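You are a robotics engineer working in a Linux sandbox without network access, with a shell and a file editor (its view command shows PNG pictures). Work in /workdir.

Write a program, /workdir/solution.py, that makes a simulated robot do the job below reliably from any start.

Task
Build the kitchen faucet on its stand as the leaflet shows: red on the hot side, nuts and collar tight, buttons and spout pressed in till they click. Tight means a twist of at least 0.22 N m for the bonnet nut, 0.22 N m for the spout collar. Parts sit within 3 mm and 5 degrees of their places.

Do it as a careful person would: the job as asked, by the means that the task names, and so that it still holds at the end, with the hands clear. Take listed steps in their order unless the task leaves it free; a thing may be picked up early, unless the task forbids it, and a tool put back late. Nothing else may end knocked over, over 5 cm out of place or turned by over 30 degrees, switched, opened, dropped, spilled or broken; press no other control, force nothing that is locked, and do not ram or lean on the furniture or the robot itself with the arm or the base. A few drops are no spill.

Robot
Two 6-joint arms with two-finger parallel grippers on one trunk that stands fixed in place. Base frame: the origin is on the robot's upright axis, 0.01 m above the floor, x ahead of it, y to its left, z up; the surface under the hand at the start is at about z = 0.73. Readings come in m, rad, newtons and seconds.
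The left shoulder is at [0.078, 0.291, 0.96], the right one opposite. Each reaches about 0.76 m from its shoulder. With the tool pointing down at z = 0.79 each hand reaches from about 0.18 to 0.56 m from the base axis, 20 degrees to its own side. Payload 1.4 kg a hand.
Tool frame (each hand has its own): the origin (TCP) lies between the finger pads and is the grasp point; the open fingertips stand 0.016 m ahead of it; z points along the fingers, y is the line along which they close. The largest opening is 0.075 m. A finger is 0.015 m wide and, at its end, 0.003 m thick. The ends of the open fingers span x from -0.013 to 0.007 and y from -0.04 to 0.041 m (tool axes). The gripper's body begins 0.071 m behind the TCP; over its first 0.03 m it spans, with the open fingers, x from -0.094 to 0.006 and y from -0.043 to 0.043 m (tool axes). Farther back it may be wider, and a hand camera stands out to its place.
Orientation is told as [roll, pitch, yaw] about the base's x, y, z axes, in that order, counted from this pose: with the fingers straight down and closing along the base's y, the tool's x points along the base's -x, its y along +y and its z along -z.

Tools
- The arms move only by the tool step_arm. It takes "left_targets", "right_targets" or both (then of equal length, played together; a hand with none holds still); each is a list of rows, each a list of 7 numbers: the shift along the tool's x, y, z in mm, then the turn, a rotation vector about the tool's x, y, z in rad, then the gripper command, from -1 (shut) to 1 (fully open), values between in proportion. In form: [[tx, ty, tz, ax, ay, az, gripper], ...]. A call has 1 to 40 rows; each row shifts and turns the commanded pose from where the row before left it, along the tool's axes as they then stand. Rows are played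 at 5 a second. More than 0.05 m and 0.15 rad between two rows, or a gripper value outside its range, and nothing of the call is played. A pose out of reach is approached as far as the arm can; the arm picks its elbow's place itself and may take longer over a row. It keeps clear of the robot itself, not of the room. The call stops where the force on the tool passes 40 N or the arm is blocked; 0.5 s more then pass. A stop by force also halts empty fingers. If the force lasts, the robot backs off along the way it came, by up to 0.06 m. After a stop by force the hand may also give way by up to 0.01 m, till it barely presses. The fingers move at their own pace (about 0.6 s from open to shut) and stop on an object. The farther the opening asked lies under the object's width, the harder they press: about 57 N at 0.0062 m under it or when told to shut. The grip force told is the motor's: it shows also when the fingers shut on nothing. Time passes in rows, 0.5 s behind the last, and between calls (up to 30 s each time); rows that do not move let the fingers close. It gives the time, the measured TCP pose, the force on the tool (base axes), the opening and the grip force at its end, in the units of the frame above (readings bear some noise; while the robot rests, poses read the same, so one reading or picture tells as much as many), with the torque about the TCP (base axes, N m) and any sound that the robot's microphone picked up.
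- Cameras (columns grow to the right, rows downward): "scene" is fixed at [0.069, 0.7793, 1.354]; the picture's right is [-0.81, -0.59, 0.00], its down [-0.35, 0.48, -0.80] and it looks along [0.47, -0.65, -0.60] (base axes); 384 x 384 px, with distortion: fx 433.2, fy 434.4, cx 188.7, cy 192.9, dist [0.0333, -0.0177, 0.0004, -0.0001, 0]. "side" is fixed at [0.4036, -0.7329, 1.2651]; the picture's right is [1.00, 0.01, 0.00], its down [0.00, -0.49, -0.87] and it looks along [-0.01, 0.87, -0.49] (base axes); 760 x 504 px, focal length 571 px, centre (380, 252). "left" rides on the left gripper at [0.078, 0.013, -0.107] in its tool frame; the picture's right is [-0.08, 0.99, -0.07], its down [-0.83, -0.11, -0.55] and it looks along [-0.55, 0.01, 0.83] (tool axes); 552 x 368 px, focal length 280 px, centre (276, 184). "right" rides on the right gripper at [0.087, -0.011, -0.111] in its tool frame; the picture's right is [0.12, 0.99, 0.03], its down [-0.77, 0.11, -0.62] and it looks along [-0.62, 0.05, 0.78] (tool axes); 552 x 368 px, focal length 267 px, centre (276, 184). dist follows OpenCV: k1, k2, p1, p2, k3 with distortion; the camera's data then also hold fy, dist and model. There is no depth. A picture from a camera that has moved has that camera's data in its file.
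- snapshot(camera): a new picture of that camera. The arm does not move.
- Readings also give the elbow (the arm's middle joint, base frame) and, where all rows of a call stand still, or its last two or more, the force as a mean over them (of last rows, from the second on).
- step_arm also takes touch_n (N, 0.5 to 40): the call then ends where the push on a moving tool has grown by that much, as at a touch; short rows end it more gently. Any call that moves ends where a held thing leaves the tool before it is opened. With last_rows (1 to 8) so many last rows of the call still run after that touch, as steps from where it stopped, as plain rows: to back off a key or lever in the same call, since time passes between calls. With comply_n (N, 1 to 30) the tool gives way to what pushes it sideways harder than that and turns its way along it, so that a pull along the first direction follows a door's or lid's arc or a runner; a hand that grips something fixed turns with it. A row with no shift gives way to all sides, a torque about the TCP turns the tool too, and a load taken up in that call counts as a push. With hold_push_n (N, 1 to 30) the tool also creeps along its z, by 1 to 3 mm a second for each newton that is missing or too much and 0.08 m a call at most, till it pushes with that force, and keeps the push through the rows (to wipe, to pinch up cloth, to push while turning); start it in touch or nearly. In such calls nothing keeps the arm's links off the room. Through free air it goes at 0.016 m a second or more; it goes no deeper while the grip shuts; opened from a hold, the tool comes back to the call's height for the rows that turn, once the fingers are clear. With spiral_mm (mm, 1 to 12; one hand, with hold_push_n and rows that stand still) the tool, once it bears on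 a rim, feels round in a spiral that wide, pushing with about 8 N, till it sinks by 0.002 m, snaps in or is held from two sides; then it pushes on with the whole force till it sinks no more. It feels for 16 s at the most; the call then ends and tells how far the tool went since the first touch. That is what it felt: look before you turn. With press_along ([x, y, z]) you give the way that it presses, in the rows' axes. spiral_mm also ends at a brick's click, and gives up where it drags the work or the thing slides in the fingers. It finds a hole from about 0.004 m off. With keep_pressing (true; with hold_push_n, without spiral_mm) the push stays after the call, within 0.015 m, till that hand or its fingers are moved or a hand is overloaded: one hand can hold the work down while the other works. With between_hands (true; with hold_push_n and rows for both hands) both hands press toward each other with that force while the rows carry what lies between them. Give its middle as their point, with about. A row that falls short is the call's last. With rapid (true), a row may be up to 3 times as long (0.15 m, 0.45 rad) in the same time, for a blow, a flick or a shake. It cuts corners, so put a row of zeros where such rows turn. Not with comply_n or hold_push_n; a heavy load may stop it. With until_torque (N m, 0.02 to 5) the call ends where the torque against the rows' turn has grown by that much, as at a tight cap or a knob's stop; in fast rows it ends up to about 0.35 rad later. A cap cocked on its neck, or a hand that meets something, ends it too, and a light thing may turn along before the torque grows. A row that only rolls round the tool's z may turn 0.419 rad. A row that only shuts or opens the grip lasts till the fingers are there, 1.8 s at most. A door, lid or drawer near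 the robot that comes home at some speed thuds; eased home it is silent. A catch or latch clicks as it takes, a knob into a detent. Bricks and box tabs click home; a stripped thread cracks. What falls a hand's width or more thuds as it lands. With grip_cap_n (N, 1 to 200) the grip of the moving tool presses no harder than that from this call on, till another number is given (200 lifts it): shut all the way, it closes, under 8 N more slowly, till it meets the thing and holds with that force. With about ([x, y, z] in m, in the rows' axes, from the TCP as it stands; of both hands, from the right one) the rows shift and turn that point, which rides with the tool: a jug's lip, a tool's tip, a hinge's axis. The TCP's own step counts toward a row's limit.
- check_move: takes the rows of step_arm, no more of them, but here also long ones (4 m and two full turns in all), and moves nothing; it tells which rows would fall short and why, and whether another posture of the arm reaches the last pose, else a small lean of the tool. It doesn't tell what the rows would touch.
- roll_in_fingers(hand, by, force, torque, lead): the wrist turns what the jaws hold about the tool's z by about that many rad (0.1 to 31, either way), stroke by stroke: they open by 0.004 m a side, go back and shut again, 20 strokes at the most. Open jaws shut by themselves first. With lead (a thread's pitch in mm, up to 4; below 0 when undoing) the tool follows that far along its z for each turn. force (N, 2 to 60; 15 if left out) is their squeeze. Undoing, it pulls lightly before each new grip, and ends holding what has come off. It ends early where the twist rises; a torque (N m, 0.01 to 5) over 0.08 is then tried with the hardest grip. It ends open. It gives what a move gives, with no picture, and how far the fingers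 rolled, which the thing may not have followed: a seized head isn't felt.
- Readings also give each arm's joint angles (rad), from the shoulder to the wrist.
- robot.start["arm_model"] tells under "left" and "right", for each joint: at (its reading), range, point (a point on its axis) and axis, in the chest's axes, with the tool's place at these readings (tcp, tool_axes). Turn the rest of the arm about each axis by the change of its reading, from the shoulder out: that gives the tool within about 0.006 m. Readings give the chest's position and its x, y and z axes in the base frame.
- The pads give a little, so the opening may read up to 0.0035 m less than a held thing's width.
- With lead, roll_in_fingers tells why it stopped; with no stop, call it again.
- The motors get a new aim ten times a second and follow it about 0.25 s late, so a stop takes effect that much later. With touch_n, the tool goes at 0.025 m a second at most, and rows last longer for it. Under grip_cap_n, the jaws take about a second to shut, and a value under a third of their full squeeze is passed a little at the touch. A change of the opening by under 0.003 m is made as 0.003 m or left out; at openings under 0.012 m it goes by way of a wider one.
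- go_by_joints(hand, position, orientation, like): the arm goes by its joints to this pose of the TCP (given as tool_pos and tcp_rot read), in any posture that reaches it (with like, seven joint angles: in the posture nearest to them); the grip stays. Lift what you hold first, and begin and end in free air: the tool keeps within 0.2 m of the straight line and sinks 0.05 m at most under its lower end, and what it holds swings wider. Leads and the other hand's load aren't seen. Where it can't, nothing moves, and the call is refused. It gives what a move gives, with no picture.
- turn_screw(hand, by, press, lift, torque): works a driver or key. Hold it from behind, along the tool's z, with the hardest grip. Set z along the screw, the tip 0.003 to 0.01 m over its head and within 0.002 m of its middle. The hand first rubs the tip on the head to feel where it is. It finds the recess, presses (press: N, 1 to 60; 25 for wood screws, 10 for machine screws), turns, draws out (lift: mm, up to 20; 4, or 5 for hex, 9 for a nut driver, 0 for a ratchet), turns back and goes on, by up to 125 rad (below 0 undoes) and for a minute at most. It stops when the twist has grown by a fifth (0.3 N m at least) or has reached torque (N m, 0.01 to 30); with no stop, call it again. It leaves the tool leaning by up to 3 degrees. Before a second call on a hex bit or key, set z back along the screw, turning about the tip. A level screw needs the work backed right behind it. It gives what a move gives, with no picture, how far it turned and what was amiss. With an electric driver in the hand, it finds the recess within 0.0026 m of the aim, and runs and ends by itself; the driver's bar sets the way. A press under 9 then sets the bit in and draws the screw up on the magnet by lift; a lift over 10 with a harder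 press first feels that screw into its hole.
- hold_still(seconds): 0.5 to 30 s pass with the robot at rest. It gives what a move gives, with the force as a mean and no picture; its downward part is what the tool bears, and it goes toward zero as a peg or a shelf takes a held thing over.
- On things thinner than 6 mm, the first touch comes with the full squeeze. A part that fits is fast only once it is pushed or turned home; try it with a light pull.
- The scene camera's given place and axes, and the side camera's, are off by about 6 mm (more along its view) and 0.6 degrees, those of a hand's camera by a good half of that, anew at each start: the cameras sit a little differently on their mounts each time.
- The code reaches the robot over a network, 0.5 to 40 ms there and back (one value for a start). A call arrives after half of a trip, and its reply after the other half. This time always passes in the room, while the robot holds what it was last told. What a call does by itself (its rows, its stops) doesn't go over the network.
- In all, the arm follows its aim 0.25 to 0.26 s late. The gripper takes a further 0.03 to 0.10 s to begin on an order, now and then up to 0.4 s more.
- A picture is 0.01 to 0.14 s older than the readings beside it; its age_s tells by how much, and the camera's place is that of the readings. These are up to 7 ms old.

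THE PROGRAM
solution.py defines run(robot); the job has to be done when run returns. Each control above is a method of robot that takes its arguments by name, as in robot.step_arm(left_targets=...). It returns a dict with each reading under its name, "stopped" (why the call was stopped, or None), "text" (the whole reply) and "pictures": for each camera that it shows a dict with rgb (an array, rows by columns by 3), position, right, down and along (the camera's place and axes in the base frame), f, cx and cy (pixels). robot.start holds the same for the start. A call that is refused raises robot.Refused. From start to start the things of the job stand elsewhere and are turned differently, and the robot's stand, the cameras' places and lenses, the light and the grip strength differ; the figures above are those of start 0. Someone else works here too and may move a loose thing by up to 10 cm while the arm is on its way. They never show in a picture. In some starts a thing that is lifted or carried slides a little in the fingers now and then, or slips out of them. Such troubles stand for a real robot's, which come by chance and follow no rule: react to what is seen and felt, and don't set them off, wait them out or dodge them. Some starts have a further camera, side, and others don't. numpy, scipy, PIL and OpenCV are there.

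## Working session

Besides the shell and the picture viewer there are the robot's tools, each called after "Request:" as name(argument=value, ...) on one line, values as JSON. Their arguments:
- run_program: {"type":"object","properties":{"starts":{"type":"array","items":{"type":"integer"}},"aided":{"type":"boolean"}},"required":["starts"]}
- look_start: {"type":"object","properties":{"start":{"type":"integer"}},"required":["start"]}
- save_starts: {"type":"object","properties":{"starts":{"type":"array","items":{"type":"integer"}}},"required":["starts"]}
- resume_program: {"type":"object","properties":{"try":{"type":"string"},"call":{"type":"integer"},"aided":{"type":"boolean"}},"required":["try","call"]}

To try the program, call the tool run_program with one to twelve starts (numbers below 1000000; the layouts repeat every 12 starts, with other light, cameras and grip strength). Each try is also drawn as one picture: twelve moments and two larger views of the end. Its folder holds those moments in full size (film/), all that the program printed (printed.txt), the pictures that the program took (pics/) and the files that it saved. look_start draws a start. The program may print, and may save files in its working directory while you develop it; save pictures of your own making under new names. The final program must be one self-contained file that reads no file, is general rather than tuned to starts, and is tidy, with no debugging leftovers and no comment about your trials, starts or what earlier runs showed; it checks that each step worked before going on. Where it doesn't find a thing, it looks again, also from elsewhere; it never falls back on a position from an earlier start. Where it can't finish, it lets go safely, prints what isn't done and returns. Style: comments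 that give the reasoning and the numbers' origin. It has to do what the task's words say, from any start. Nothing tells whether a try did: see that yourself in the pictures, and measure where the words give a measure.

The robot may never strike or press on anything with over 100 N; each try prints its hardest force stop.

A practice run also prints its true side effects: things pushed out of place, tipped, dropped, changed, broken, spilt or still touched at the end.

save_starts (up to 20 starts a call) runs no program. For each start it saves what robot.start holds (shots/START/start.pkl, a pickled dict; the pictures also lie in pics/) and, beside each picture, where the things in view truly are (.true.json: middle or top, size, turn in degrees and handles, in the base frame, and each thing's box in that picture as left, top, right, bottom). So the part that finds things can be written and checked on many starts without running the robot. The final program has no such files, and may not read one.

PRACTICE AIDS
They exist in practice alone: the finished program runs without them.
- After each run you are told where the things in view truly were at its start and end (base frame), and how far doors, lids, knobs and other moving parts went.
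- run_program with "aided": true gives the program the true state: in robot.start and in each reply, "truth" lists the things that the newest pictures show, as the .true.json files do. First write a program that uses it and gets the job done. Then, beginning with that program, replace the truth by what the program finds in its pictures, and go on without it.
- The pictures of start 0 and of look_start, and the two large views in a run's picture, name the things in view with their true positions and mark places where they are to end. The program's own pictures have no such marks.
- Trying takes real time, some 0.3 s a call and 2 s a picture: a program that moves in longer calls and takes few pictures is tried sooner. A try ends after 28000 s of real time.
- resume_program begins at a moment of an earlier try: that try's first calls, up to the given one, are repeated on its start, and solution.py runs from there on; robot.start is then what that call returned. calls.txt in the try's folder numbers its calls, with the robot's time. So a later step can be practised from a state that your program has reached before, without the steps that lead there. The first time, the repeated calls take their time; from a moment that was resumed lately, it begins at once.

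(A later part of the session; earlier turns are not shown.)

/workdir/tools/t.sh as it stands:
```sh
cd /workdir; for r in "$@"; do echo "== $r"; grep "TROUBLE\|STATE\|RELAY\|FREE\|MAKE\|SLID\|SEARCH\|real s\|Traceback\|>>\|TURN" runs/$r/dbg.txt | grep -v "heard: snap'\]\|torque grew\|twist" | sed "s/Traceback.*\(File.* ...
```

Request:
run_program(starts=[56,58,37,41,42], aided=true)

```text
start 56: the program ran to its end; ended at 2025 s after 911 calls; force stops 0; side effects: none; picture: runs/036_start56/film.png
truly, at the start (base frame, m): deck plate middle [0.418, 0.55, 0.762], turned -60.0 degrees; hot cartridge middle [0.098, 0.682, 0.774], turned -141.0 degrees; trim bell middle [0.497, 0.3, 0.76], turned 97.0 degrees; faucet lever middle [0.556, 0.408, 0.752], turned 160.0 degrees; cold cartridge middle [0.155, 0.626, 0.774], turned -124.0 degrees; trim bell middle [0.757, 0.3, 0.76], turned 14.0 degrees; faucet lever middle [0.305, 0.164, 0.752], turned 13.0 degrees; bonnet nut middle [0.311, 0.699, 0.753], turned -118.0 degrees; hot button middle [0.188, 0.464, 0.75], turned 114.0 degrees; bonnet nut middle [-0.012, 0.5, 0.753], turned -169.0 degrees; cold button middle [0.229, 0.833, 0.75], turned 116.0 degrees; spout collar middle [0.024, 0.731, 0.757], turned -98.0 degrees; gooseneck spout middle [0.651, 0.297, 0.832], turned -136.0 degrees
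truly, at the end (base frame, m): deck plate middle [0.312, 0.48, 0.79], turned 134.0 degrees; hot cartridge middle [0.244, 0.548, 0.82], turned 134.0 degrees; trim bell middle [0.243, 0.548, 0.812], turned 155.0 degrees; faucet lever middle [0.398, 0.391, 0.835], turned -46.0 degrees; cold cartridge middle [0.381, 0.409, 0.82], turned 134.0 degrees; trim bell middle [0.381, 0.409, 0.812], turned 57.0 degrees; faucet lever middle [0.226, 0.566, 0.835], turned 134.0 degrees; bonnet nut middle [0.381, 0.409, 0.81], turned -48.0 degrees; hot button middle [0.181, 0.478, 0.755], turned 115.0 degrees; bonnet nut middle [0.244, 0.548, 0.81], turned -39.0 degrees; cold button middle [0.229, 0.833, 0.75], turned 116.0 degrees; spout collar middle [0.312, 0.478, 0.809], turned -39.0 degrees; gooseneck spout middle [0.651, 0.297, 0.832], turned -136.0 degrees
Stopped, since the button is not to be found. Not fitted: red button, blue button, spout.

start 58: the program ran to its end; ended at 2270 s after 1300 calls; force stops 0; side effects: none; picture: runs/036_start58/film.png
truly, at the start (base frame, m): deck plate middle [0.626, 0.062, 0.75], turned -87.0 degrees; hot cartridge middle [0.388, 0.062, 0.761], turned 49.0 degrees; trim bell middle [0.466, -0.175, 0.748], turned -134.0 degrees; faucet lever middle [0.337, -0.09, 0.74], turned 119.0 degrees; cold cartridge middle [0.613, 0.445, 0.761], turned 157.0 degrees; trim bell middle [0.568, -0.417, 0.748], turned 80.0 degrees; faucet lever middle [0.322, -0.231, 0.74], turned -171.0 degrees; bonnet nut middle [0.521, 0.344, 0.741], turned -127.0 degrees; hot button middle [0.574, 0.145, 0.737], turned 8.0 degrees; bonnet nut middle [0.714, 0.395, 0.741], turned -109.0 degrees; cold button middle [0.364, 0.206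, 0.737], turned 79.0 degrees; spout collar middle [0.508, 0.492, 0.744], turned -73.0 degrees; gooseneck spout middle [0.518, -0.299, 0.819], turned 167.0 degrees
truly, at the end (base frame, m): deck plate middle [0.489, 0.086, 0.778], turned -103.0 degrees; hot cartridge middle [0.511, 0.179, 0.807], turned 78.0 degrees; trim bell middle [0.51, 0.179, 0.799], turned -100.0 degrees; faucet lever middle [0.514, 0.203, 0.823], turned 83.0 degrees; cold cartridge middle [0.467, -0.01, 0.807], turned 77.0 degrees; trim bell middle [0.468, -0.009, 0.799], turned 125.0 degrees; faucet lever middle [0.461, -0.033, 0.823], turned -103.0 degrees; bonnet nut middle [0.467, -0.01, 0.797], turned 102.0 degrees; hot button middle [0.511, 0.179, 0.837], turned 81.0 degrees; bonnet nut middle [0.511, 0.179, 0.797], turned 107.0 degrees; cold button middle [0.467, -0.01, 0.837], turned 37.0 degrees; spout collar middle [0.489, 0.085, 0.796], turned 138.0 degrees; gooseneck spout middle [0.439, 0.096, 0.868], turned -102.0 degrees
The faucet is built.

start 37: the program ran to its end; ended at 2129 s after 1173 calls; force stops 0; side effects: none; picture: runs/036_start37/film.png
truly, at the start (base frame, m): deck plate middle [0.61, 0.041, 0.752], turned -86.0 degrees; hot cartridge middle [0.429, 0.2, 0.765], turned -2.0 degrees; trim bell middle [0.409, 0.427, 0.751], turned 92.0 degrees; faucet lever middle [0.658, -0.171, 0.742], turned -84.0 degrees; cold cartridge middle [0.384, 0.283, 0.765], turned -174.0 degrees; trim bell middle [0.438, -0.297, 0.751], turned 77.0 degrees; faucet lever middle [0.35, 0.061, 0.742], turned 110.0 degrees; bonnet nut middle [0.697, 0.403, 0.743], turned 101.0 degrees; hot button middle [0.474, 0.266, 0.74], turned 54.0 degrees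; bonnet nut middle [0.5, 0.318, 0.743], turned 116.0 degrees; cold button middle [0.447, 0.291, 0.74], turned -150.0 degrees; spout collar middle [0.39, -0.174, 0.747], turned -42.0 degrees; gooseneck spout middle [0.571, -0.304, 0.825], turned 175.0 degrees
truly, at the end (base frame, m): deck plate middle [0.488, 0.071, 0.782], turned -95.0 degrees; hot cartridge middle [0.497, 0.171, 0.813], turned -96.0 degrees; trim bell middle [0.498, 0.171, 0.805], turned 57.0 degrees; faucet lever middle [0.476, -0.057, 0.83], turned -96.0 degrees; cold cartridge middle [0.479, -0.031, 0.813], turned 83.0 degrees; trim bell middle [0.481, -0.032, 0.805], turned 104.0 degrees; faucet lever middle [0.5, 0.197, 0.83], turned 84.0 degrees; bonnet nut middle [0.497, 0.171, 0.802], turned 64.0 degrees; hot button middle [0.497, 0.171, 0.844], turned 5.0 degrees; bonnet nut middle [0.48, -0.031, 0.802], turned 80.0 degrees; cold button middle [0.479, -0.031, 0.844], turned 152.0 degrees; spout collar middle [0.488, 0.07, 0.801], turned -25.0 degrees; gooseneck spout middle [0.435, 0.075, 0.877], turned -95.0 degrees
The faucet is built.

start 41: the program ran to its end; ended at 1794 s after 967 calls; force stops 0; side effects: none; picture: runs/036_start41/film.png
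truly, at the start (base frame, m): deck plate middle [0.585, 0.202, 0.748], turned -88.0 degrees; hot cartridge middle [0.334, 0.574, 0.76], turned -163.0 degrees; trim bell middle [0.348, 0.175, 0.746], turned 37.0 degrees; faucet lever middle [0.428, -0.22, 0.738], turned -53.0 degrees; cold cartridge middle [0.398, 0.418, 0.76], turned 41.0 degrees; trim bell middle [0.206, 0.401, 0.746], turned 113.0 degrees; faucet lever middle [0.62, 0.006, 0.738], turned -154.0 degrees; bonnet nut middle [0.267, 0.275, 0.739], turned 157.0 degrees; hot button middle [0.301, 0.469, 0.736], turned 69.0 degrees; bonnet nut middle [0.569, 0.621, 0.739], turned -117.0 degrees; cold button middle [0.574, 0.392, 0.736], turned 157.0 degrees; spout collar middle [0.374, -0.046, 0.743], turned 125.0 degrees; gooseneck spout middle [0.614, -0.142, 0.819], turned -172.0 degrees
truly, at the end (base frame, m): deck plate middle [0.449, 0.204, 0.777], turned -82.0 degrees; hot cartridge middle [0.434, 0.303, 0.807], turned 97.0 degrees; trim bell middle [0.463, 0.107, 0.799], turned 23.0 degrees; faucet lever middle [0.466, 0.082, 0.823], turned -83.0 degrees; cold cartridge middle [0.462, 0.106, 0.807], turned -82.0 degrees; trim bell middle [0.434, 0.303, 0.799], turned 91.0 degrees; faucet lever middle [0.431, 0.327, 0.823], turned 97.0 degrees; bonnet nut middle [0.462, 0.107, 0.796], turned -17.0 degrees; hot button middle [0.434, 0.303, 0.837], turned 65.0 degrees; bonnet nut middle [0.434, 0.303, 0.796], turned -9.0 degrees; cold button middle [0.462, 0.106, 0.837], turned 107.0 degrees; spout collar middle [0.448, 0.205, 0.795], turned -56.0 degrees; gooseneck spout middle [0.396, 0.197, 0.869], turned -82.0 degrees
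The faucet is built.

start 42: the program ran to its end; ended at 3030 s after 1970 calls; force stops 0; side effects: fct spout is still touched; picture: runs/036_start42/film.png
truly, at the start (base frame, m): deck plate middle [0.603, 0.185, 0.75], turned -83.0 degrees; hot cartridge middle [0.498, 0.54, 0.761], turned -74.0 degrees; trim bell middle [0.593, -0.006, 0.748], turned -61.0 degrees; faucet lever middle [0.527, -0.088, 0.74], turned 110.0 degrees; cold cartridge middle [0.353, 0.611, 0.761], turned 47.0 degrees; trim bell middle [0.409, 0.004, 0.748], turned 49.0 degrees; faucet lever middle [0.447, -0.288, 0.74], turned -91.0 degrees; bonnet nut middle [0.506, 0.349, 0.741], turned 167.0 degrees; hot button middle [0.554, 0.126, 0.738], turned 56.0 degrees; bonnet nut middle [0.355, 0.338, 0.741], turned 152.0 degrees; cold button middle [0.277, 0.36, 0.738], turned -150.0 degrees; spout collar middle [0.627, 0.562, 0.745], turned -63.0 degrees; gooseneck spout middle [0.573, -0.187, 0.818], turned 176.0 degrees
truly, at the end (base frame, m): deck plate middle [0.483, 0.187, 0.778], turned -93.0 degrees; hot cartridge middle [0.49, 0.283, 0.806], turned -95.0 degrees; trim bell middle [0.476, 0.094, 0.799], turned -34.0 degrees; faucet lever middle [0.492, 0.307, 0.822], turned 85.0 degrees; cold cartridge middle [0.477, 0.093, 0.806], turned -94.0 degrees; trim bell middle [0.49, 0.284, 0.799], turned 167.0 degrees; faucet lever middle [0.475, 0.07, 0.822], turned -95.0 degrees; bonnet nut middle [0.49, 0.283, 0.796], turned -87.0 degrees; hot button middle [0.49, 0.283, 0.835], turned 142.0 degrees; bonnet nut middle [0.477, 0.093, 0.796], turned -93.0 degrees; cold button middle [0.477, 0.093, 0.835], turned -107.0 degrees; spout collar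 middle [0.484, 0.188, 0.795], turned 12.0 degrees; gooseneck spout middle [0.301, -0.521, 1.013], turned 69.0 degrees
Stopped, since the spout does not go on. Not fitted: spout.
```

```bash
cd /workdir; sed -i 's/torque against\\|twist/torque grew\\|twist/' tools/t.sh; W=200 tools/t.sh 036_start56 036_start58 036_start37 036_start41 036_start42
```

```text
== 036_start56
65 SEARCH [('nut', None)] [200. 420.]
71 SEARCH [('nut', None)] [500. 460.]
77 SEARCH [('nut', None)] [360. 380.]
84 SEARCH [('nut', None)] [240. 580.]
90 SEARCH [('nut', None)] [-16.5 499.5]
96 #0 134 SLID 0.58 0.70 [1.6 -2.1 -4.1 -90. -87.1 15.2]
149 #1 186 #2 262 #3 287 SLID 0.60 0.69 [0.9 0.7 -0.9 30.1 -31.3 -5.1]
350 #4 442 #5 524 #6 560 #7 560 FREE 6.6 left 60 [-29.6 74.3 0. ] 0.42
578 SLIDE [-29.6 74.3 0. ] [-28.4 72.1 -0. ]
579 RELAY [460. 264.] left 50 1.4 0.3
635 #8 677 #9 714 #10 714 FREE 2.5 left 27 [-38.4 39.4 0. ] 2.02
724 SLIDE [-38.4 39.4 0. ] [-41.6 40.5 -0. ]
725 TROUBLE the red button is not where it was
728 SEARCH [('button', 'red')] [142.4 506.2]
734 FREE 2.5 left 27 [-38.4 39.4 0. ] 1.99
745 SLIDE [-38.4 39.4 0. ] [-42.2 41.2 -0. ]
746 TROUBLE the red button is not where it was
749 SEARCH [('button', 'red')] [140.6 509.8]
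755 SEARCH [('button', 'red')] [300.6 449.8]
762 SEARCH [('button', 'red')] [260.6 569.8]
769 SEARCH [('button', 'red')] [177.8 474.9]
776 SEARCH [('button', 'red')] [400. 420.]
783 SEARCH [('button', 'red')] [400. 320.]
789 SEARCH [('button', 'red')] [320. 520.]
795 SEARCH [('button', 'red')] [240. 580.]
802 SEARCH [('button', 'red')] [300. 140.]
809 SEARCH [('button', 'red')] [500. 760.]
816 SEARCH [('button', 'red')] [320. 420.]
826 TROUBLE the button is not to be found
829 SEARCH [('button', 'red')] [140.6 509.8]
836 SEARCH [('button', 'red')] [300.6 429.8]
843 SEARCH [('button', 'red')] [280.6 549.8]
849 SEARCH [('button', 'red')] [420. 380.]
856 SEARCH [('button', 'red')] [380. 440.]
862 SEARCH [('button', 'red')] [220. 720.]
868 SEARCH [('button', 'red')] [280. 180.]
875 SEARCH [('button', 'red')] [280. 540.]
881 SEARCH [('button', 'red')] [560. 700.]
889 SEARCH [('button', 'red')] [300. 440.]
895 SEARCH [('button', 'red')] [540. 220.]
906 TROUBLE the button is not to be found
911 real s 1878
== 036_start58
65 #0 65 RELAY [497.9 128.6] left 25 10.6 9.1
129 #1 165 #2 222 SLID 0.42 0.48 [1.2 1.1 0.8 28.9 -47.2 48.8]
235 #3 235 RELAY [444. 408.] left 45 5.1 1.1
370 #4 465 >> ["left hand out of reach, approached as far as the arm can: row 1 (row 1: the arm can't take that pose from this posture; short by 0.0 m and 0.052 rad)"]
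482 #5 586 #6 586 RELAY [412. 344.] left 40 0.2 0.6
638 #7 694 #8 727 #9 761 #10 761 FREE 13.7 left 27 [32. 44.7 0. ] 0.56
772 SLIDE [32. 44.7 0. ] [34.9 52.4 0. ]
834 SLID 0.27 0.38 [-4.4 -2.8 -1.9 73.8 -114. 0.1]
856 SLID 0.29 0.39 [-2.1 -1.2 1.5 23.5 -35.9 0.7]
892 SLID 0.31 0.38 [-0.1 -0. 1.5 42.8 -63.6 -13.4]
923 SLID 0.37 0.46 [-2.2 -1.1 4.6 37.2 -53. -18.5]
957 SLID 0.27 0.43 [-0.4 -0.1 -0.2 -51.4 67.8 -2. ]
1028 SLID 0.30 0.46 [-4.1 -3.5 5.4 10. -13.4 -4.2]
1038 TROUBLE the red button does not go on
1042 SLID 0.24 0.32 [1.5 1.2 -0.8 40.4 -57.2 -3.9]
1056 SLID 0.24 0.31 [-3. -2. -1.7 -43.8 60.5 5.4]
1060 SLID 0.25 0.36 [-1.1 -0.7 2. -113.8 158.9 -29.7]
1084 SLID 0.29 0.36 [-3.1 -1.8 2.5 -2.1 2.1 -0.7]
1124 TROUBLE the red button does not go home
1137 TROUBLE the red button is not where it was
1145 SEARCH [('button', 'red')] [442. 345.6]
1186 #11 1224 #12 1300 real s 2738
== 036_start37
65 #0 65 RELAY [494. 119.2] left 20 5.3 8.8
122 #1 122 RELAY [508. 408.] left 50 1.3 2.3
205 #2 244 #3 244 RELAY [508. 408.] left 40 4.3 0.9
393 >> ["left hand out of reach, approached as far as the arm can: row 1 (row 1: the arm can't take that pose from this posture; short by 0.0 m and 0.07 rad)"]
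408 #4 544 #5 639 >> ["left hand out of reach, approached as far as the arm can: row 1 (row 1: the arm can't take that pose from this posture; short by 0.0 m and 0.07 rad)"]
655 #6 711 #7 770 #8 801 #9 801 MAKE WAY 3.9 right 55 -70.0
827 RELAY [444. -216.] right 50 1.9 0.9
924 SLID 0.56 0.65 [-0.1 0.7 0.8 40.9 -17.7 14.9]
952 SLID 0.59 0.66 [0.3 1. -0.5 30.5 -15.3 12.3]
980 SLID 0.58 0.67 [-0.3 -1. 2. 47.8 -22.2 9.2]
991 #10 1022 #11 1024 TROUBLE the blue button is not where it was
1027 SEARCH [('button', 'blue')] [447.9 290.1]
1072 #12 1159 SLID 0.46 0.53 [6.9 -1.1 2.6 -3. -45.1 -7.8]
1173 real s 2208
== 036_start41
65 #0 65 RELAY [442.7 254.5] left 20 3.0 8.5
106 SLID 0.70 0.78 [0. -0.3 -0. -1.8 2.7 0.2]
117 #1 150 #2 218 SLID 0.47 0.55 [1.4 -0.3 -0.5 -6.5 -37.8 -1.6]
227 #3 227 RELAY [396. 504.] left 35 2.0 1.0
364 #4 471 #5 566 #6 598 #7 632 #8 632 RELAY [380. 584.] left 50 2.3 0.3
692 #9 692 RELAY [364. -72.] right 15 0.0 0.4
767 #10 831 #11 874 #12 967 real s 1827
== 036_start42
65 #0 65 RELAY [477.4 234.4] left 20 3.0 8.9
120 #1 176 #2 213 #3 225 SLID 0.41 0.71 [2.3 2.6 0.3 131.4 -94. -89.7]
329 #4 448 #5 448 RELAY [412. 472.] left 40 3.0 0.5
587 #6 587 RELAY [380. -88.] right 35 0.1 0.7
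649 #7 686 #8 686 RELAY [380. -72.] left 40 0.2 0.5
688 TROUBLE the lever is not where it was
691 SEARCH [('lever', None)] [524.8 -109.4]
701 RELAY [380. -72.] right 30 0.3 0.5
775 #9 842 #10 842 FREE 3.8 left 36 [22.9 -26.5 0. ] 0.89
857 SLIDE [22.9 -26.5 0. ] [29.1 -25.9 0. ]
901 #11 930 TROUBLE the hand does not get to the blue button
958 #12 1247 TROUBLE the spout does not go on
1495 TROUBLE the spout does not go on
1745 TROUBLE the spout does not go on
1967 TROUBLE the spout does not go on
1970 real s 3579
```

```bash
cd /workdir && wc -l src/*.py && ls runs | tail -20
```

```text
    25 src/00_head.py
   125 src/10_kin.py
   209 src/20_arm.py
   149 src/30_shapes.py
    66 src/35_parts.py
    95 src/40_view.py
   215 src/50_fit.py
   116 src/55_calib.py
   357 src/60_find.py
   215 src/70_plan.py
   167 src/75_move.py
   201 src/80_hand.py
   362 src/85_fitting.py
   206 src/90_job.py
  2508 total
030_start9
031_start26
031_start28
031_start32
031_start33
031_start35
032_start2
032_start26
033_start38
033_start43
033_start44
033_start46
033_start47
034_start44
035_start44
036_start37
036_start41
036_start42
036_start56
036_start58
```

```bash
cd /workdir && cat src/85_fitting.py
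```

```text
# ---------------------------------------------------------------------------------------------
# Fitting a part to the stand
# ---------------------------------------------------------------------------------------------

# Heights of a part's underside (mm over the table), found by touch: when it is home, when it
# clears all that is built, and at each edge on which it can come to rest between the two.
HEIGHTS = {"plate": (SLAB, RIM, [RIM]), "cartridge": (48, RIM, [RIM]),
           "nut": (59, 109, [88, 73.5]), "collar": (54, RIM, [RIM]), "bell": (54, 109, [77]),
           "lever": (87.7, 109, [109, 101]), "button": (104, 109, [109]),
           "spout": (54, 80, [78])}
PUSHED, CLICKING = ("cartridge", "button", "spout"), ("button", "spout")
THREAD = 5  # mm that a nut or collar stands above its seat before it is turned
TIGHT = 0.22  # N m, as the task asks
WRIST_FRICTION = 0.17  # N m, the most by which the twist reads too high


class Seat:
    """A part's place on the stand: on the side +1 or -1 of its middle (0)."""

    def __init__(self, scene, kind, colour, side):
        self.scene, self.name, self.side = scene, (kind, colour), side
        self.part, self.clicks = None, sum(arm.clicks for arm in scene.arms)
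        home, clear, edges = HEIGHTS[kind]
        self.clear, self.edges = clear - home, np.array(edges) - home
        self.on_stand = pose(np.array([0, side * PITCH, home]) * MM * scene.size,
                             UP * side * np.pi / 2 * (kind == "lever"))  # levers point outward
        self.pose = scene.stand.pose @ self.on_stand
        self.rise, self.looks, self.begun = (self.clear + 13) * MM, 0, False

    @property
    def clicked(self):
        return sum(arm.clicks for arm in self.scene.arms) > self.clicks

    def bears(self, part):
        return norm((part.place - self.pose[:3, 3])[:2]) < 6 * MM

    def inspect(self, lenience):
        """Finds the part on the seat, at any height and turn, in views from the side, where its
        height shows best. Returns those views."""
        scene, part = self.scene, self.part
        views = look_at(scene, part.at(self.pose).middle + 5 * MM * UP,
                        2 if part.kind in ("plate", "spout") or lenience == 1 else 1, slope=55)
        stand = copy(scene.stand)
        for view in views:  # each is put right by the stand
            stand.pose = scene.stand.pose
            fit(stand, [view], spread(3, 2.5, 0.6, 0.4), [part])
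            view.pose = scene.stand.pose @ inv(stand.pose) @ view.pose
        ways = [part.at(lifted(self.pose, height * MM) @ spin(2, yaw))
                for height in np.arange(0, self.edges[0] + 3, 3) for yaw in yaws_of(part.kind)]
        likely = [part.at(self.pose @ spin(2, yaw_of(inv(self.pose) @ part.pose))),
                  likeliest(ways, views, [scene.stand])]
        merit, seen = max([(fit_loose(way, views, spread(0.5, 3.5, 1.5, 4), [scene.stand]), way)
                           for way in likely], key=FIRST)
        [note(view, seen, scene.stand) for view in views]
        dbg(f'SIDE {merit:.2f}', gap(self.pose, seen.pose) * 1000, truth(part))
        if merit < lenience * LEAST_MERIT[part.kind]:
            scene.lose(part)
            raise Trouble(f"the {part} is not seen on its seat")
        part.pose, self.looks = seen.pose, self.looks + 1
        return views

    def is_filled(self):
        """Whether the part is home, by its click or its height, and turned the right way; if so,
        it counts as a piece of the stand from now on. One that looks a little off each time it
        has been fitted is only seen so."""
        scene, part, home = self.scene, self.part, self.part.at(self.pose)
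        if not (part.kind == "button" and self.clicked):
            views = self.inspect(0.8)
            low = gap(self.pose, part.pose)[2] < (1.8 + 0.5 * self.looks) * MM
            turn = yaw_of(inv(self.pose) @ part.pose)
            askew = part.kind in ("lever", "spout") and abs(turn) > np.radians(2.5 + 0.5 * self.looks)
            if askew or not (self.clicked if part.kind in CLICKING else low):
                return False
            # It has a millimetre of play, which would mislead later looks at the stand.
            home.pose = self.pose @ spin(2, turn)
            fit(home, views, spread(0.7, 0.1, 0.1, 1), [scene.stand])
            dbg('HOME', gap(self.pose, home.pose) * 1000)
        scene.things.remove(part)
        scene.wanted[part.name] -= 1
        scene.stand.shape = scene.stand.carrying(home).shape
        return True


class Fitting:
    """Brings a held part to its seat, by sight (one picture shows both) and then by feel.

    Heights are in mm above the seat."""

    def __init__(self, seat, arm):
        self.seat, self.arm, self.grip = seat, arm, arm.grip
        self.strokes, seat.begun = 0, True
        self.built = seat.scene.stand
        self.part, self.stand = arm.load, self.built.at(self.built.pose)
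        self.mm = MM * self.part.size
        self.period = None if self.part.kind == "spout" else PERIODS.get(self.part.kind)
        self.can_push = abs(self.grip.tilt) < 0.65  # else the soft wrist bends away
        # By how many mm the part is farther off than it looks: wide ones look a little near,
        # and of thin ones a picture tells least.
        self.farther, self.doubt = (1.5, 1.2) if self.grip.width > 0.03 else (0.5, 2.0)

    def goal(self, height):
        """The part's pose at a height, in the nearest of its equal turns."""
        T = self.stand.pose @ self.seat.on_stand @ pose(UP * height * self.mm)
        return T @ spin(2, self.turn - wrap(self.turn, self.period) if self.period else self.turn)

    @property
    def turn(self):
        return yaw_of(inv(self.stand.pose @ self.seat.on_stand) @ self.part.pose)

    @property
    def height(self):
        return (inv(self.goal(0)) @ self.part.pose)[2, 3] / self.mm

    def sight_stand(self, view):
        """The readings place the stand only to some millimetres, and differently by posture."""
        anew = self.built.at(self.built.pose)
        fit(anew, [view], spread(3, 2.5, 0.6, 0.4), [self.part])
        merit, self.stand = max([(fit(stand, [view], spread(1.3, 1, 0.4, 0.3), [self.part]), stand)
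                                 for stand in (self.stand, anew)], key=FIRST)
        return merit

    def look(self):
        if not self.arm.holds:
            raise Trouble(f"the {self.part} has slipped")
        view = self.arm.look()
        merit = sight_held(self.arm, view, [self.stand])
        stand_merit = self.sight_stand(view)
        note(view, self.part, self.stand)
        self.sight = unit(self.part.place - view.eye)
        self.part.pose = moved(self.part.pose, self.sight * self.farther * MM)
        self.hold = inv(view.tool) @ self.part.pose
        dbg(f'  look {merit:.2f} {stand_merit:.2f} h {self.height:.1f}', gap(self.part.pose, self.goal(self.height))[:2] * 1000, (gap(self.part.pose, self.goal(self.height))[3:] * 1000).astype(int))

    def move(self, height, pace=0.5):
        self.arm.follow(self.arm.line(self.goal(height) @ inv(self.hold)), pace=pace)
        self.look()

    def arc(self):
        """The part's shift and turn as the shoulder alone lifts it, and the shoulder's turn,
        per metre of height. One joint moves much more truly than six."""
        way = jacobian(self.arm.base, self.arm.q, self.part.place)[:, 1]
        return way / way[2], np.eye(6)[1] / way[2]

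    def aim(self, edge):
        """Holds the part where the shoulder alone will lower it past an edge."""
        play = 0.9 if self.part.kind in ("nut", "bell", "lever") else 0.55
        for _ in range(10):
            arc = self.arc()[0]
            miss = gap(self.part.pose, self.goal(edge)) + arc * 5 * MM
            allowed = gauge(play, 3, 1.2, 0.3 if self.part.kind == "plate" else 1.5) \
                @ (np.eye(6) - np.outer(arc * [1, 1, 0, 1, 1, 1], np.eye(6)[2]))
            if within(allowed, miss):
                return
            if within(gauge(7, 7, 3, 3), miss):
                steer(self.arm, self.part.place, miss, allowed)
                self.look()
            else:
                self.move(edge + 7)

    def dip(self, height):
        """Lowers the part toward a height with the shoulder alone."""
        arm, turn = self.arm, self.arc()[1] * (height - self.height) * self.mm
        rest = arm.rest(arm.motors)
        arm.play([rest + t * turn + lead * np.sign(turn) for t in np.linspace(0.2, 1, 5)
                  for lead in (BREAKAWAY, FRICTION / 2)])
        self.look()

    def touched(self, edge):
        """The part rests on an edge, so its height is known, and with that the one thing that
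        a picture tells badly: how far off it is."""
        slope = self.doubt * self.sight[2]
        farther = self.doubt * slope / (slope ** 2 + 1) * np.clip(edge - self.height, -4, 4)
        self.farther, self.doubt = self.farther + farther, self.doubt / np.hypot(slope, 1)
        self.part.pose = moved(self.part.pose, self.sight * farther * MM)
        self.hold = inv(self.arm.tool) @ self.part.pose

    def feel(self, force=2.5, strokes=16):
        """Slides the part to and fro under a light push, mostly along the line of sight and
        ever wider, till it seems to sink. The wrist does it in single pulses, whose lead follows
        from how far the last ones got."""
        arm, kind, middle = self.arm, self.part.kind, self.goal(self.height)
        along, start, q = unit(self.sight * [1, 1, 0]), arm.motors, arm.q
        down = arm.effort(q, -UP * force, self.part.place)
        down[1] = FRICTION[1] + max(down[1], -4 * MM * self.arc()[1][1])
        ease = (down + 1.4 * FRICTION) * np.eye(6)[1]
        twist = 0.06 * (kind in ("cartridge", "lever"))  # these are keyed
        J = jacobian(arm.base, q, self.part.place) * [0, 0, 0, 1, 1, 1]
        lifts = J[2]  # what the shoulder has to make up for, or the part would jam
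        J = (J - np.outer(self.arc()[0], lifts))[[0, 1, 5]]
        J[2] *= bool(self.period)
        leads = np.full((2, 6), 0.025 + 0.012 * force) * [1, 1, 1, 1, 1, 0.4]
        for k in range(self.strokes, self.strokes + strokes):
            spoke = 1.8 * along * np.cos(2.75 * k) + 0.9 * np.cross(UP, along) * np.sin(2.75 * k)
            goal = moved(middle, np.r_[spoke * min(1 + k / 25, 2.5) * MM, UP * twist * np.sin(1.1 * k)])
            miss = gap(forward(arm.base, q + arm.motors - start) @ self.hold, goal)
            dbg('   feel', (miss - gap(middle, goal))[[0, 1, 2, 5]] * 1000, (leads[:, 3:].ravel() * 1000).astype(int))
            if miss[2] > 2.5 * MM:
                break
            change, before = np.linalg.pinv(J) @ miss[[0, 1, 5]], arm.motors
            used = np.array([change < -0.0015, change > 0.0015])
            rest = arm.rest(np.r_[start[:3], before[3:]]) + down
            eased = rest - ease * (lifts @ change < -0.1 * norm(miss[:2]))
            arm.play([eased, eased + 2 * change + np.diff(leads * used, axis=0)[0], rest + change])
            lack = (change - arm.motors + before) * np.sign(change)
            leads = np.clip(leads + used * np.clip(1.5 * lack, -0.015, 0.015), 0.015, 0.13)
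            self.strokes += 1
        self.look()

    def press(self, force):
        arm = self.arm
        rest, lead = arm.rest(arm.motors), arm.effort(arm.q, -UP * force, self.part.place)
        with suppress(Trouble):  # a stop on force: the look tells how far it got
            arm.play([rest + lead * t for t in np.linspace(0, 1, 9)[1:]])
        arm.relax()
        self.look()
        dbg('PRESS', force, round(self.height, 1), truth(self.part))

    def pass_edge(self, edge):
        """True if the part gets past an edge. A push fit goes no farther by itself, so there
        only a push tells."""
        pushed, kind = self.part.kind in PUSHED, self.part.kind
        past = edge - min(9 if kind == "cartridge" and self.can_push else 3, 0.55 * edge)
        if self.height > edge + 9:
            self.move(edge + 3)
        for felt in range(3):
            if self.height > past:
                self.dip(edge - 7)
                dbg('DIP', edge, round(self.height - edge, 1), round(self.farther, 1), truth(self.part))
            if self.height > past and pushed:
                self.press(24 + 7 * felt if self.can_push else 6)
            if self.height < past or self.seat.clicked:
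                return True
            if not felt:
                self.touched(edge)
            if felt < 2:
                self.feel()
                dbg('FELT', edge, round(self.height - edge, 1), round(self.farther, 1), truth(self.part))
        return False

    def enter(self):
        """Gets the part past the edges on which it may come to rest."""
        seat = self.seat
        self.look()
        if self.height < seat.edges[-1] - 3:
            return
        if self.height > seat.clear > seat.edges[0]:
            settle(self.arm, self.goal(seat.clear + 8) @ inv(self.hold), gauge(2, 6, 1.5, 3), 3)
        for _ in range(4):
            self.aim(seat.edges[0])
            if all(self.pass_edge(edge) for edge in seat.edges):
                return
            self.move(seat.edges[0] + 8)
        raise Trouble(f"the {self.part} does not go on")

    def square_up(self):
        """Sets the part upright and turns it the right way. False if the arm does not go so far."""
        for left in range(4, -1, -1):
            turn = wrap(self.turn, PERIODS.get(self.part.kind, 1e-9))
            upright = self.goal(self.height)
            upright = upright @ spin(2, yaw_of(inv(upright) @ self.part.pose))
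            lean = norm(gap(upright, self.part.pose)[3:]) * (left > 2)
            q = inverse(self.arm.base, upright @ spin(2, np.linspace(0, -turn, 9)[1:]) @ inv(self.hold))
            q = q[np.minimum.accumulate(self.arm.slack(q)) > 0]
            if max(abs(turn), 0.7 * lean) < np.radians(1.5) or not len(q) or not left:
                return abs(turn) < np.radians(3)
            self.arm.follow(q, pace=0.4)
            self.look()
            dbg('SWING', round(np.degrees(self.turn), 1), truth(self.part))

    def home(self):
        """Takes the part the rest of the way down, or as far as its thread."""
        kind = self.part.kind
        end = THREAD * (kind in THREADED)
        for _ in range(4):
            if kind != "cartridge" and self.height > end + 6:
                self.move(max(end - 2, self.height - 15), pace=0.3)
        if kind in PUSHED and not self.can_push:
            return
        for again, force in enumerate((28, 35, 42) if kind in PUSHED else (8, 10, 12)):
            if again and kind != "spout":
                self.strokes = 0
                self.feel(6, 6)
            if (again or kind in PERIODS) and not self.square_up() and kind == "spout":
                return
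            self.press(force)
            if self.seat.clicked if kind in CLICKING else self.height < end + 2.2:
                return
        if kind in CLICKING or self.height > end + 7:
            raise Trouble(f"the {self.part} does not go home")

    def sight_fitted(self):
        """Looks at the part, out of the fingers, on its seat's axis."""
        view, heights = self.arm.look(), np.arange(THREAD + 1)
        self.part.pose = self.goal(self.height)
        self.sight_stand(view)
        wholes = [self.stand.carrying(self.part.at(self.goal(height))) for height in heights]
        best = np.argmax([fit(whole, [view], spread(0.7, 0.7, 0.2, 0.2)) for whole in wholes])
        self.stand.pose = wholes[best].pose
        self.part.pose = self.goal(heights[best])
        note(view, self.part, self.stand); dbg(f'  fitted h {self.height:.0f}', truth(self.part))

    def regrip(self):
        """Takes the part anew, with the hand turned back as far as it has room to go. Returns
        the aims for a clockwise stroke."""
        arm = self.arm
        arm.relax()
        arm.set_grip(self.grip.width + 0.012)
        if not arm.aim_known:
            arm.fix_aim()
        turns = spin(2, np.arange(-24, 25) * 0.13 + arm.q[0])

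        def tools(axis):
            return axis @ spin(2, -yaw_of(axis)) @ turns @ self.grip.tool

        skin = hand_skin(arm, round(arm.width / MM))
        room = self.seat.scene.clearance(np.array(
            [apply(tool, skin[skin[:, 2] < -0.045]) for tool in tools(self.seat.pose)]))
        q = inverse(arm.base, tools(self.goal(np.clip(self.height, 0, THREAD))))
        runs = ndimage.label((arm.slack(q) > 0.13) & (room > 0.01))[0]
        if np.sum(runs > 0) < 5:
            raise Trouble(f"there is no room to turn the {self.part}")
        now = np.nanargmin(np.where(runs, norm(q - arm.q), np.nan))
        end, begin = np.flatnonzero(runs == runs[now])[[0, -1]]
        arm.follow(q[now:begin + 1])
        self.sight_fitted()
        stroke = tools(self.part.pose)[end:begin + 1][::-1]
        settle(arm, stroke[0], gauge(1.5, 2, 1.5, 5), 4)
        arm.set_grip(0, grip_cap_n=200)
        q = inverse(arm.base, stroke)
        q = q[np.isfinite(q).all(axis=1)]
        return arm.aims_along(arm.motors + q - q[:1])

    def tighten(self):
        """The thread has three turns; a stroke makes about half of one. Each begins with a short
        turn and a pause, in which the twist is read. Where the twist rises later on, the stroke
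        stops, since turning on would roll the fingers off the part."""
        arm, twists = self.arm, [0]
        arm.load = None
        for _ in range(20):
            aims = self.regrip() + arm.effort(arm.q, -UP * 3) * [1, 1, 1, 0, 0, 0]
            for k in range(min(3, len(aims))):
                arm.play(aims[[k, k, k]])
                twists.append(arm.twist)
                dbg('TWIST', k, arm.twist, (arm.aim - arm.motors) * 1000, arm.width)
                if twists[-1] > TIGHT + WRIST_FRICTION:
                    return
                if twists[-1] < WRIST_FRICTION:
                    break
            with suppress(Trouble):
                arm.play(np.r_[aims[k + 1:], aims[-1:]], until_torque=TIGHT)
        raise Trouble(f"the {self.part} does not get tight")

    def finish(self):
        """Fits the part and lets go of it."""
        self.enter()
        self.home()
        if self.part.kind in THREADED:
            self.tighten()
        self.part.pose = self.built.pose @ inv(self.stand.pose) @ self.goal(self.height)
        self.seat.scene.things.append(self.part)
        let_go(self.arm)
```

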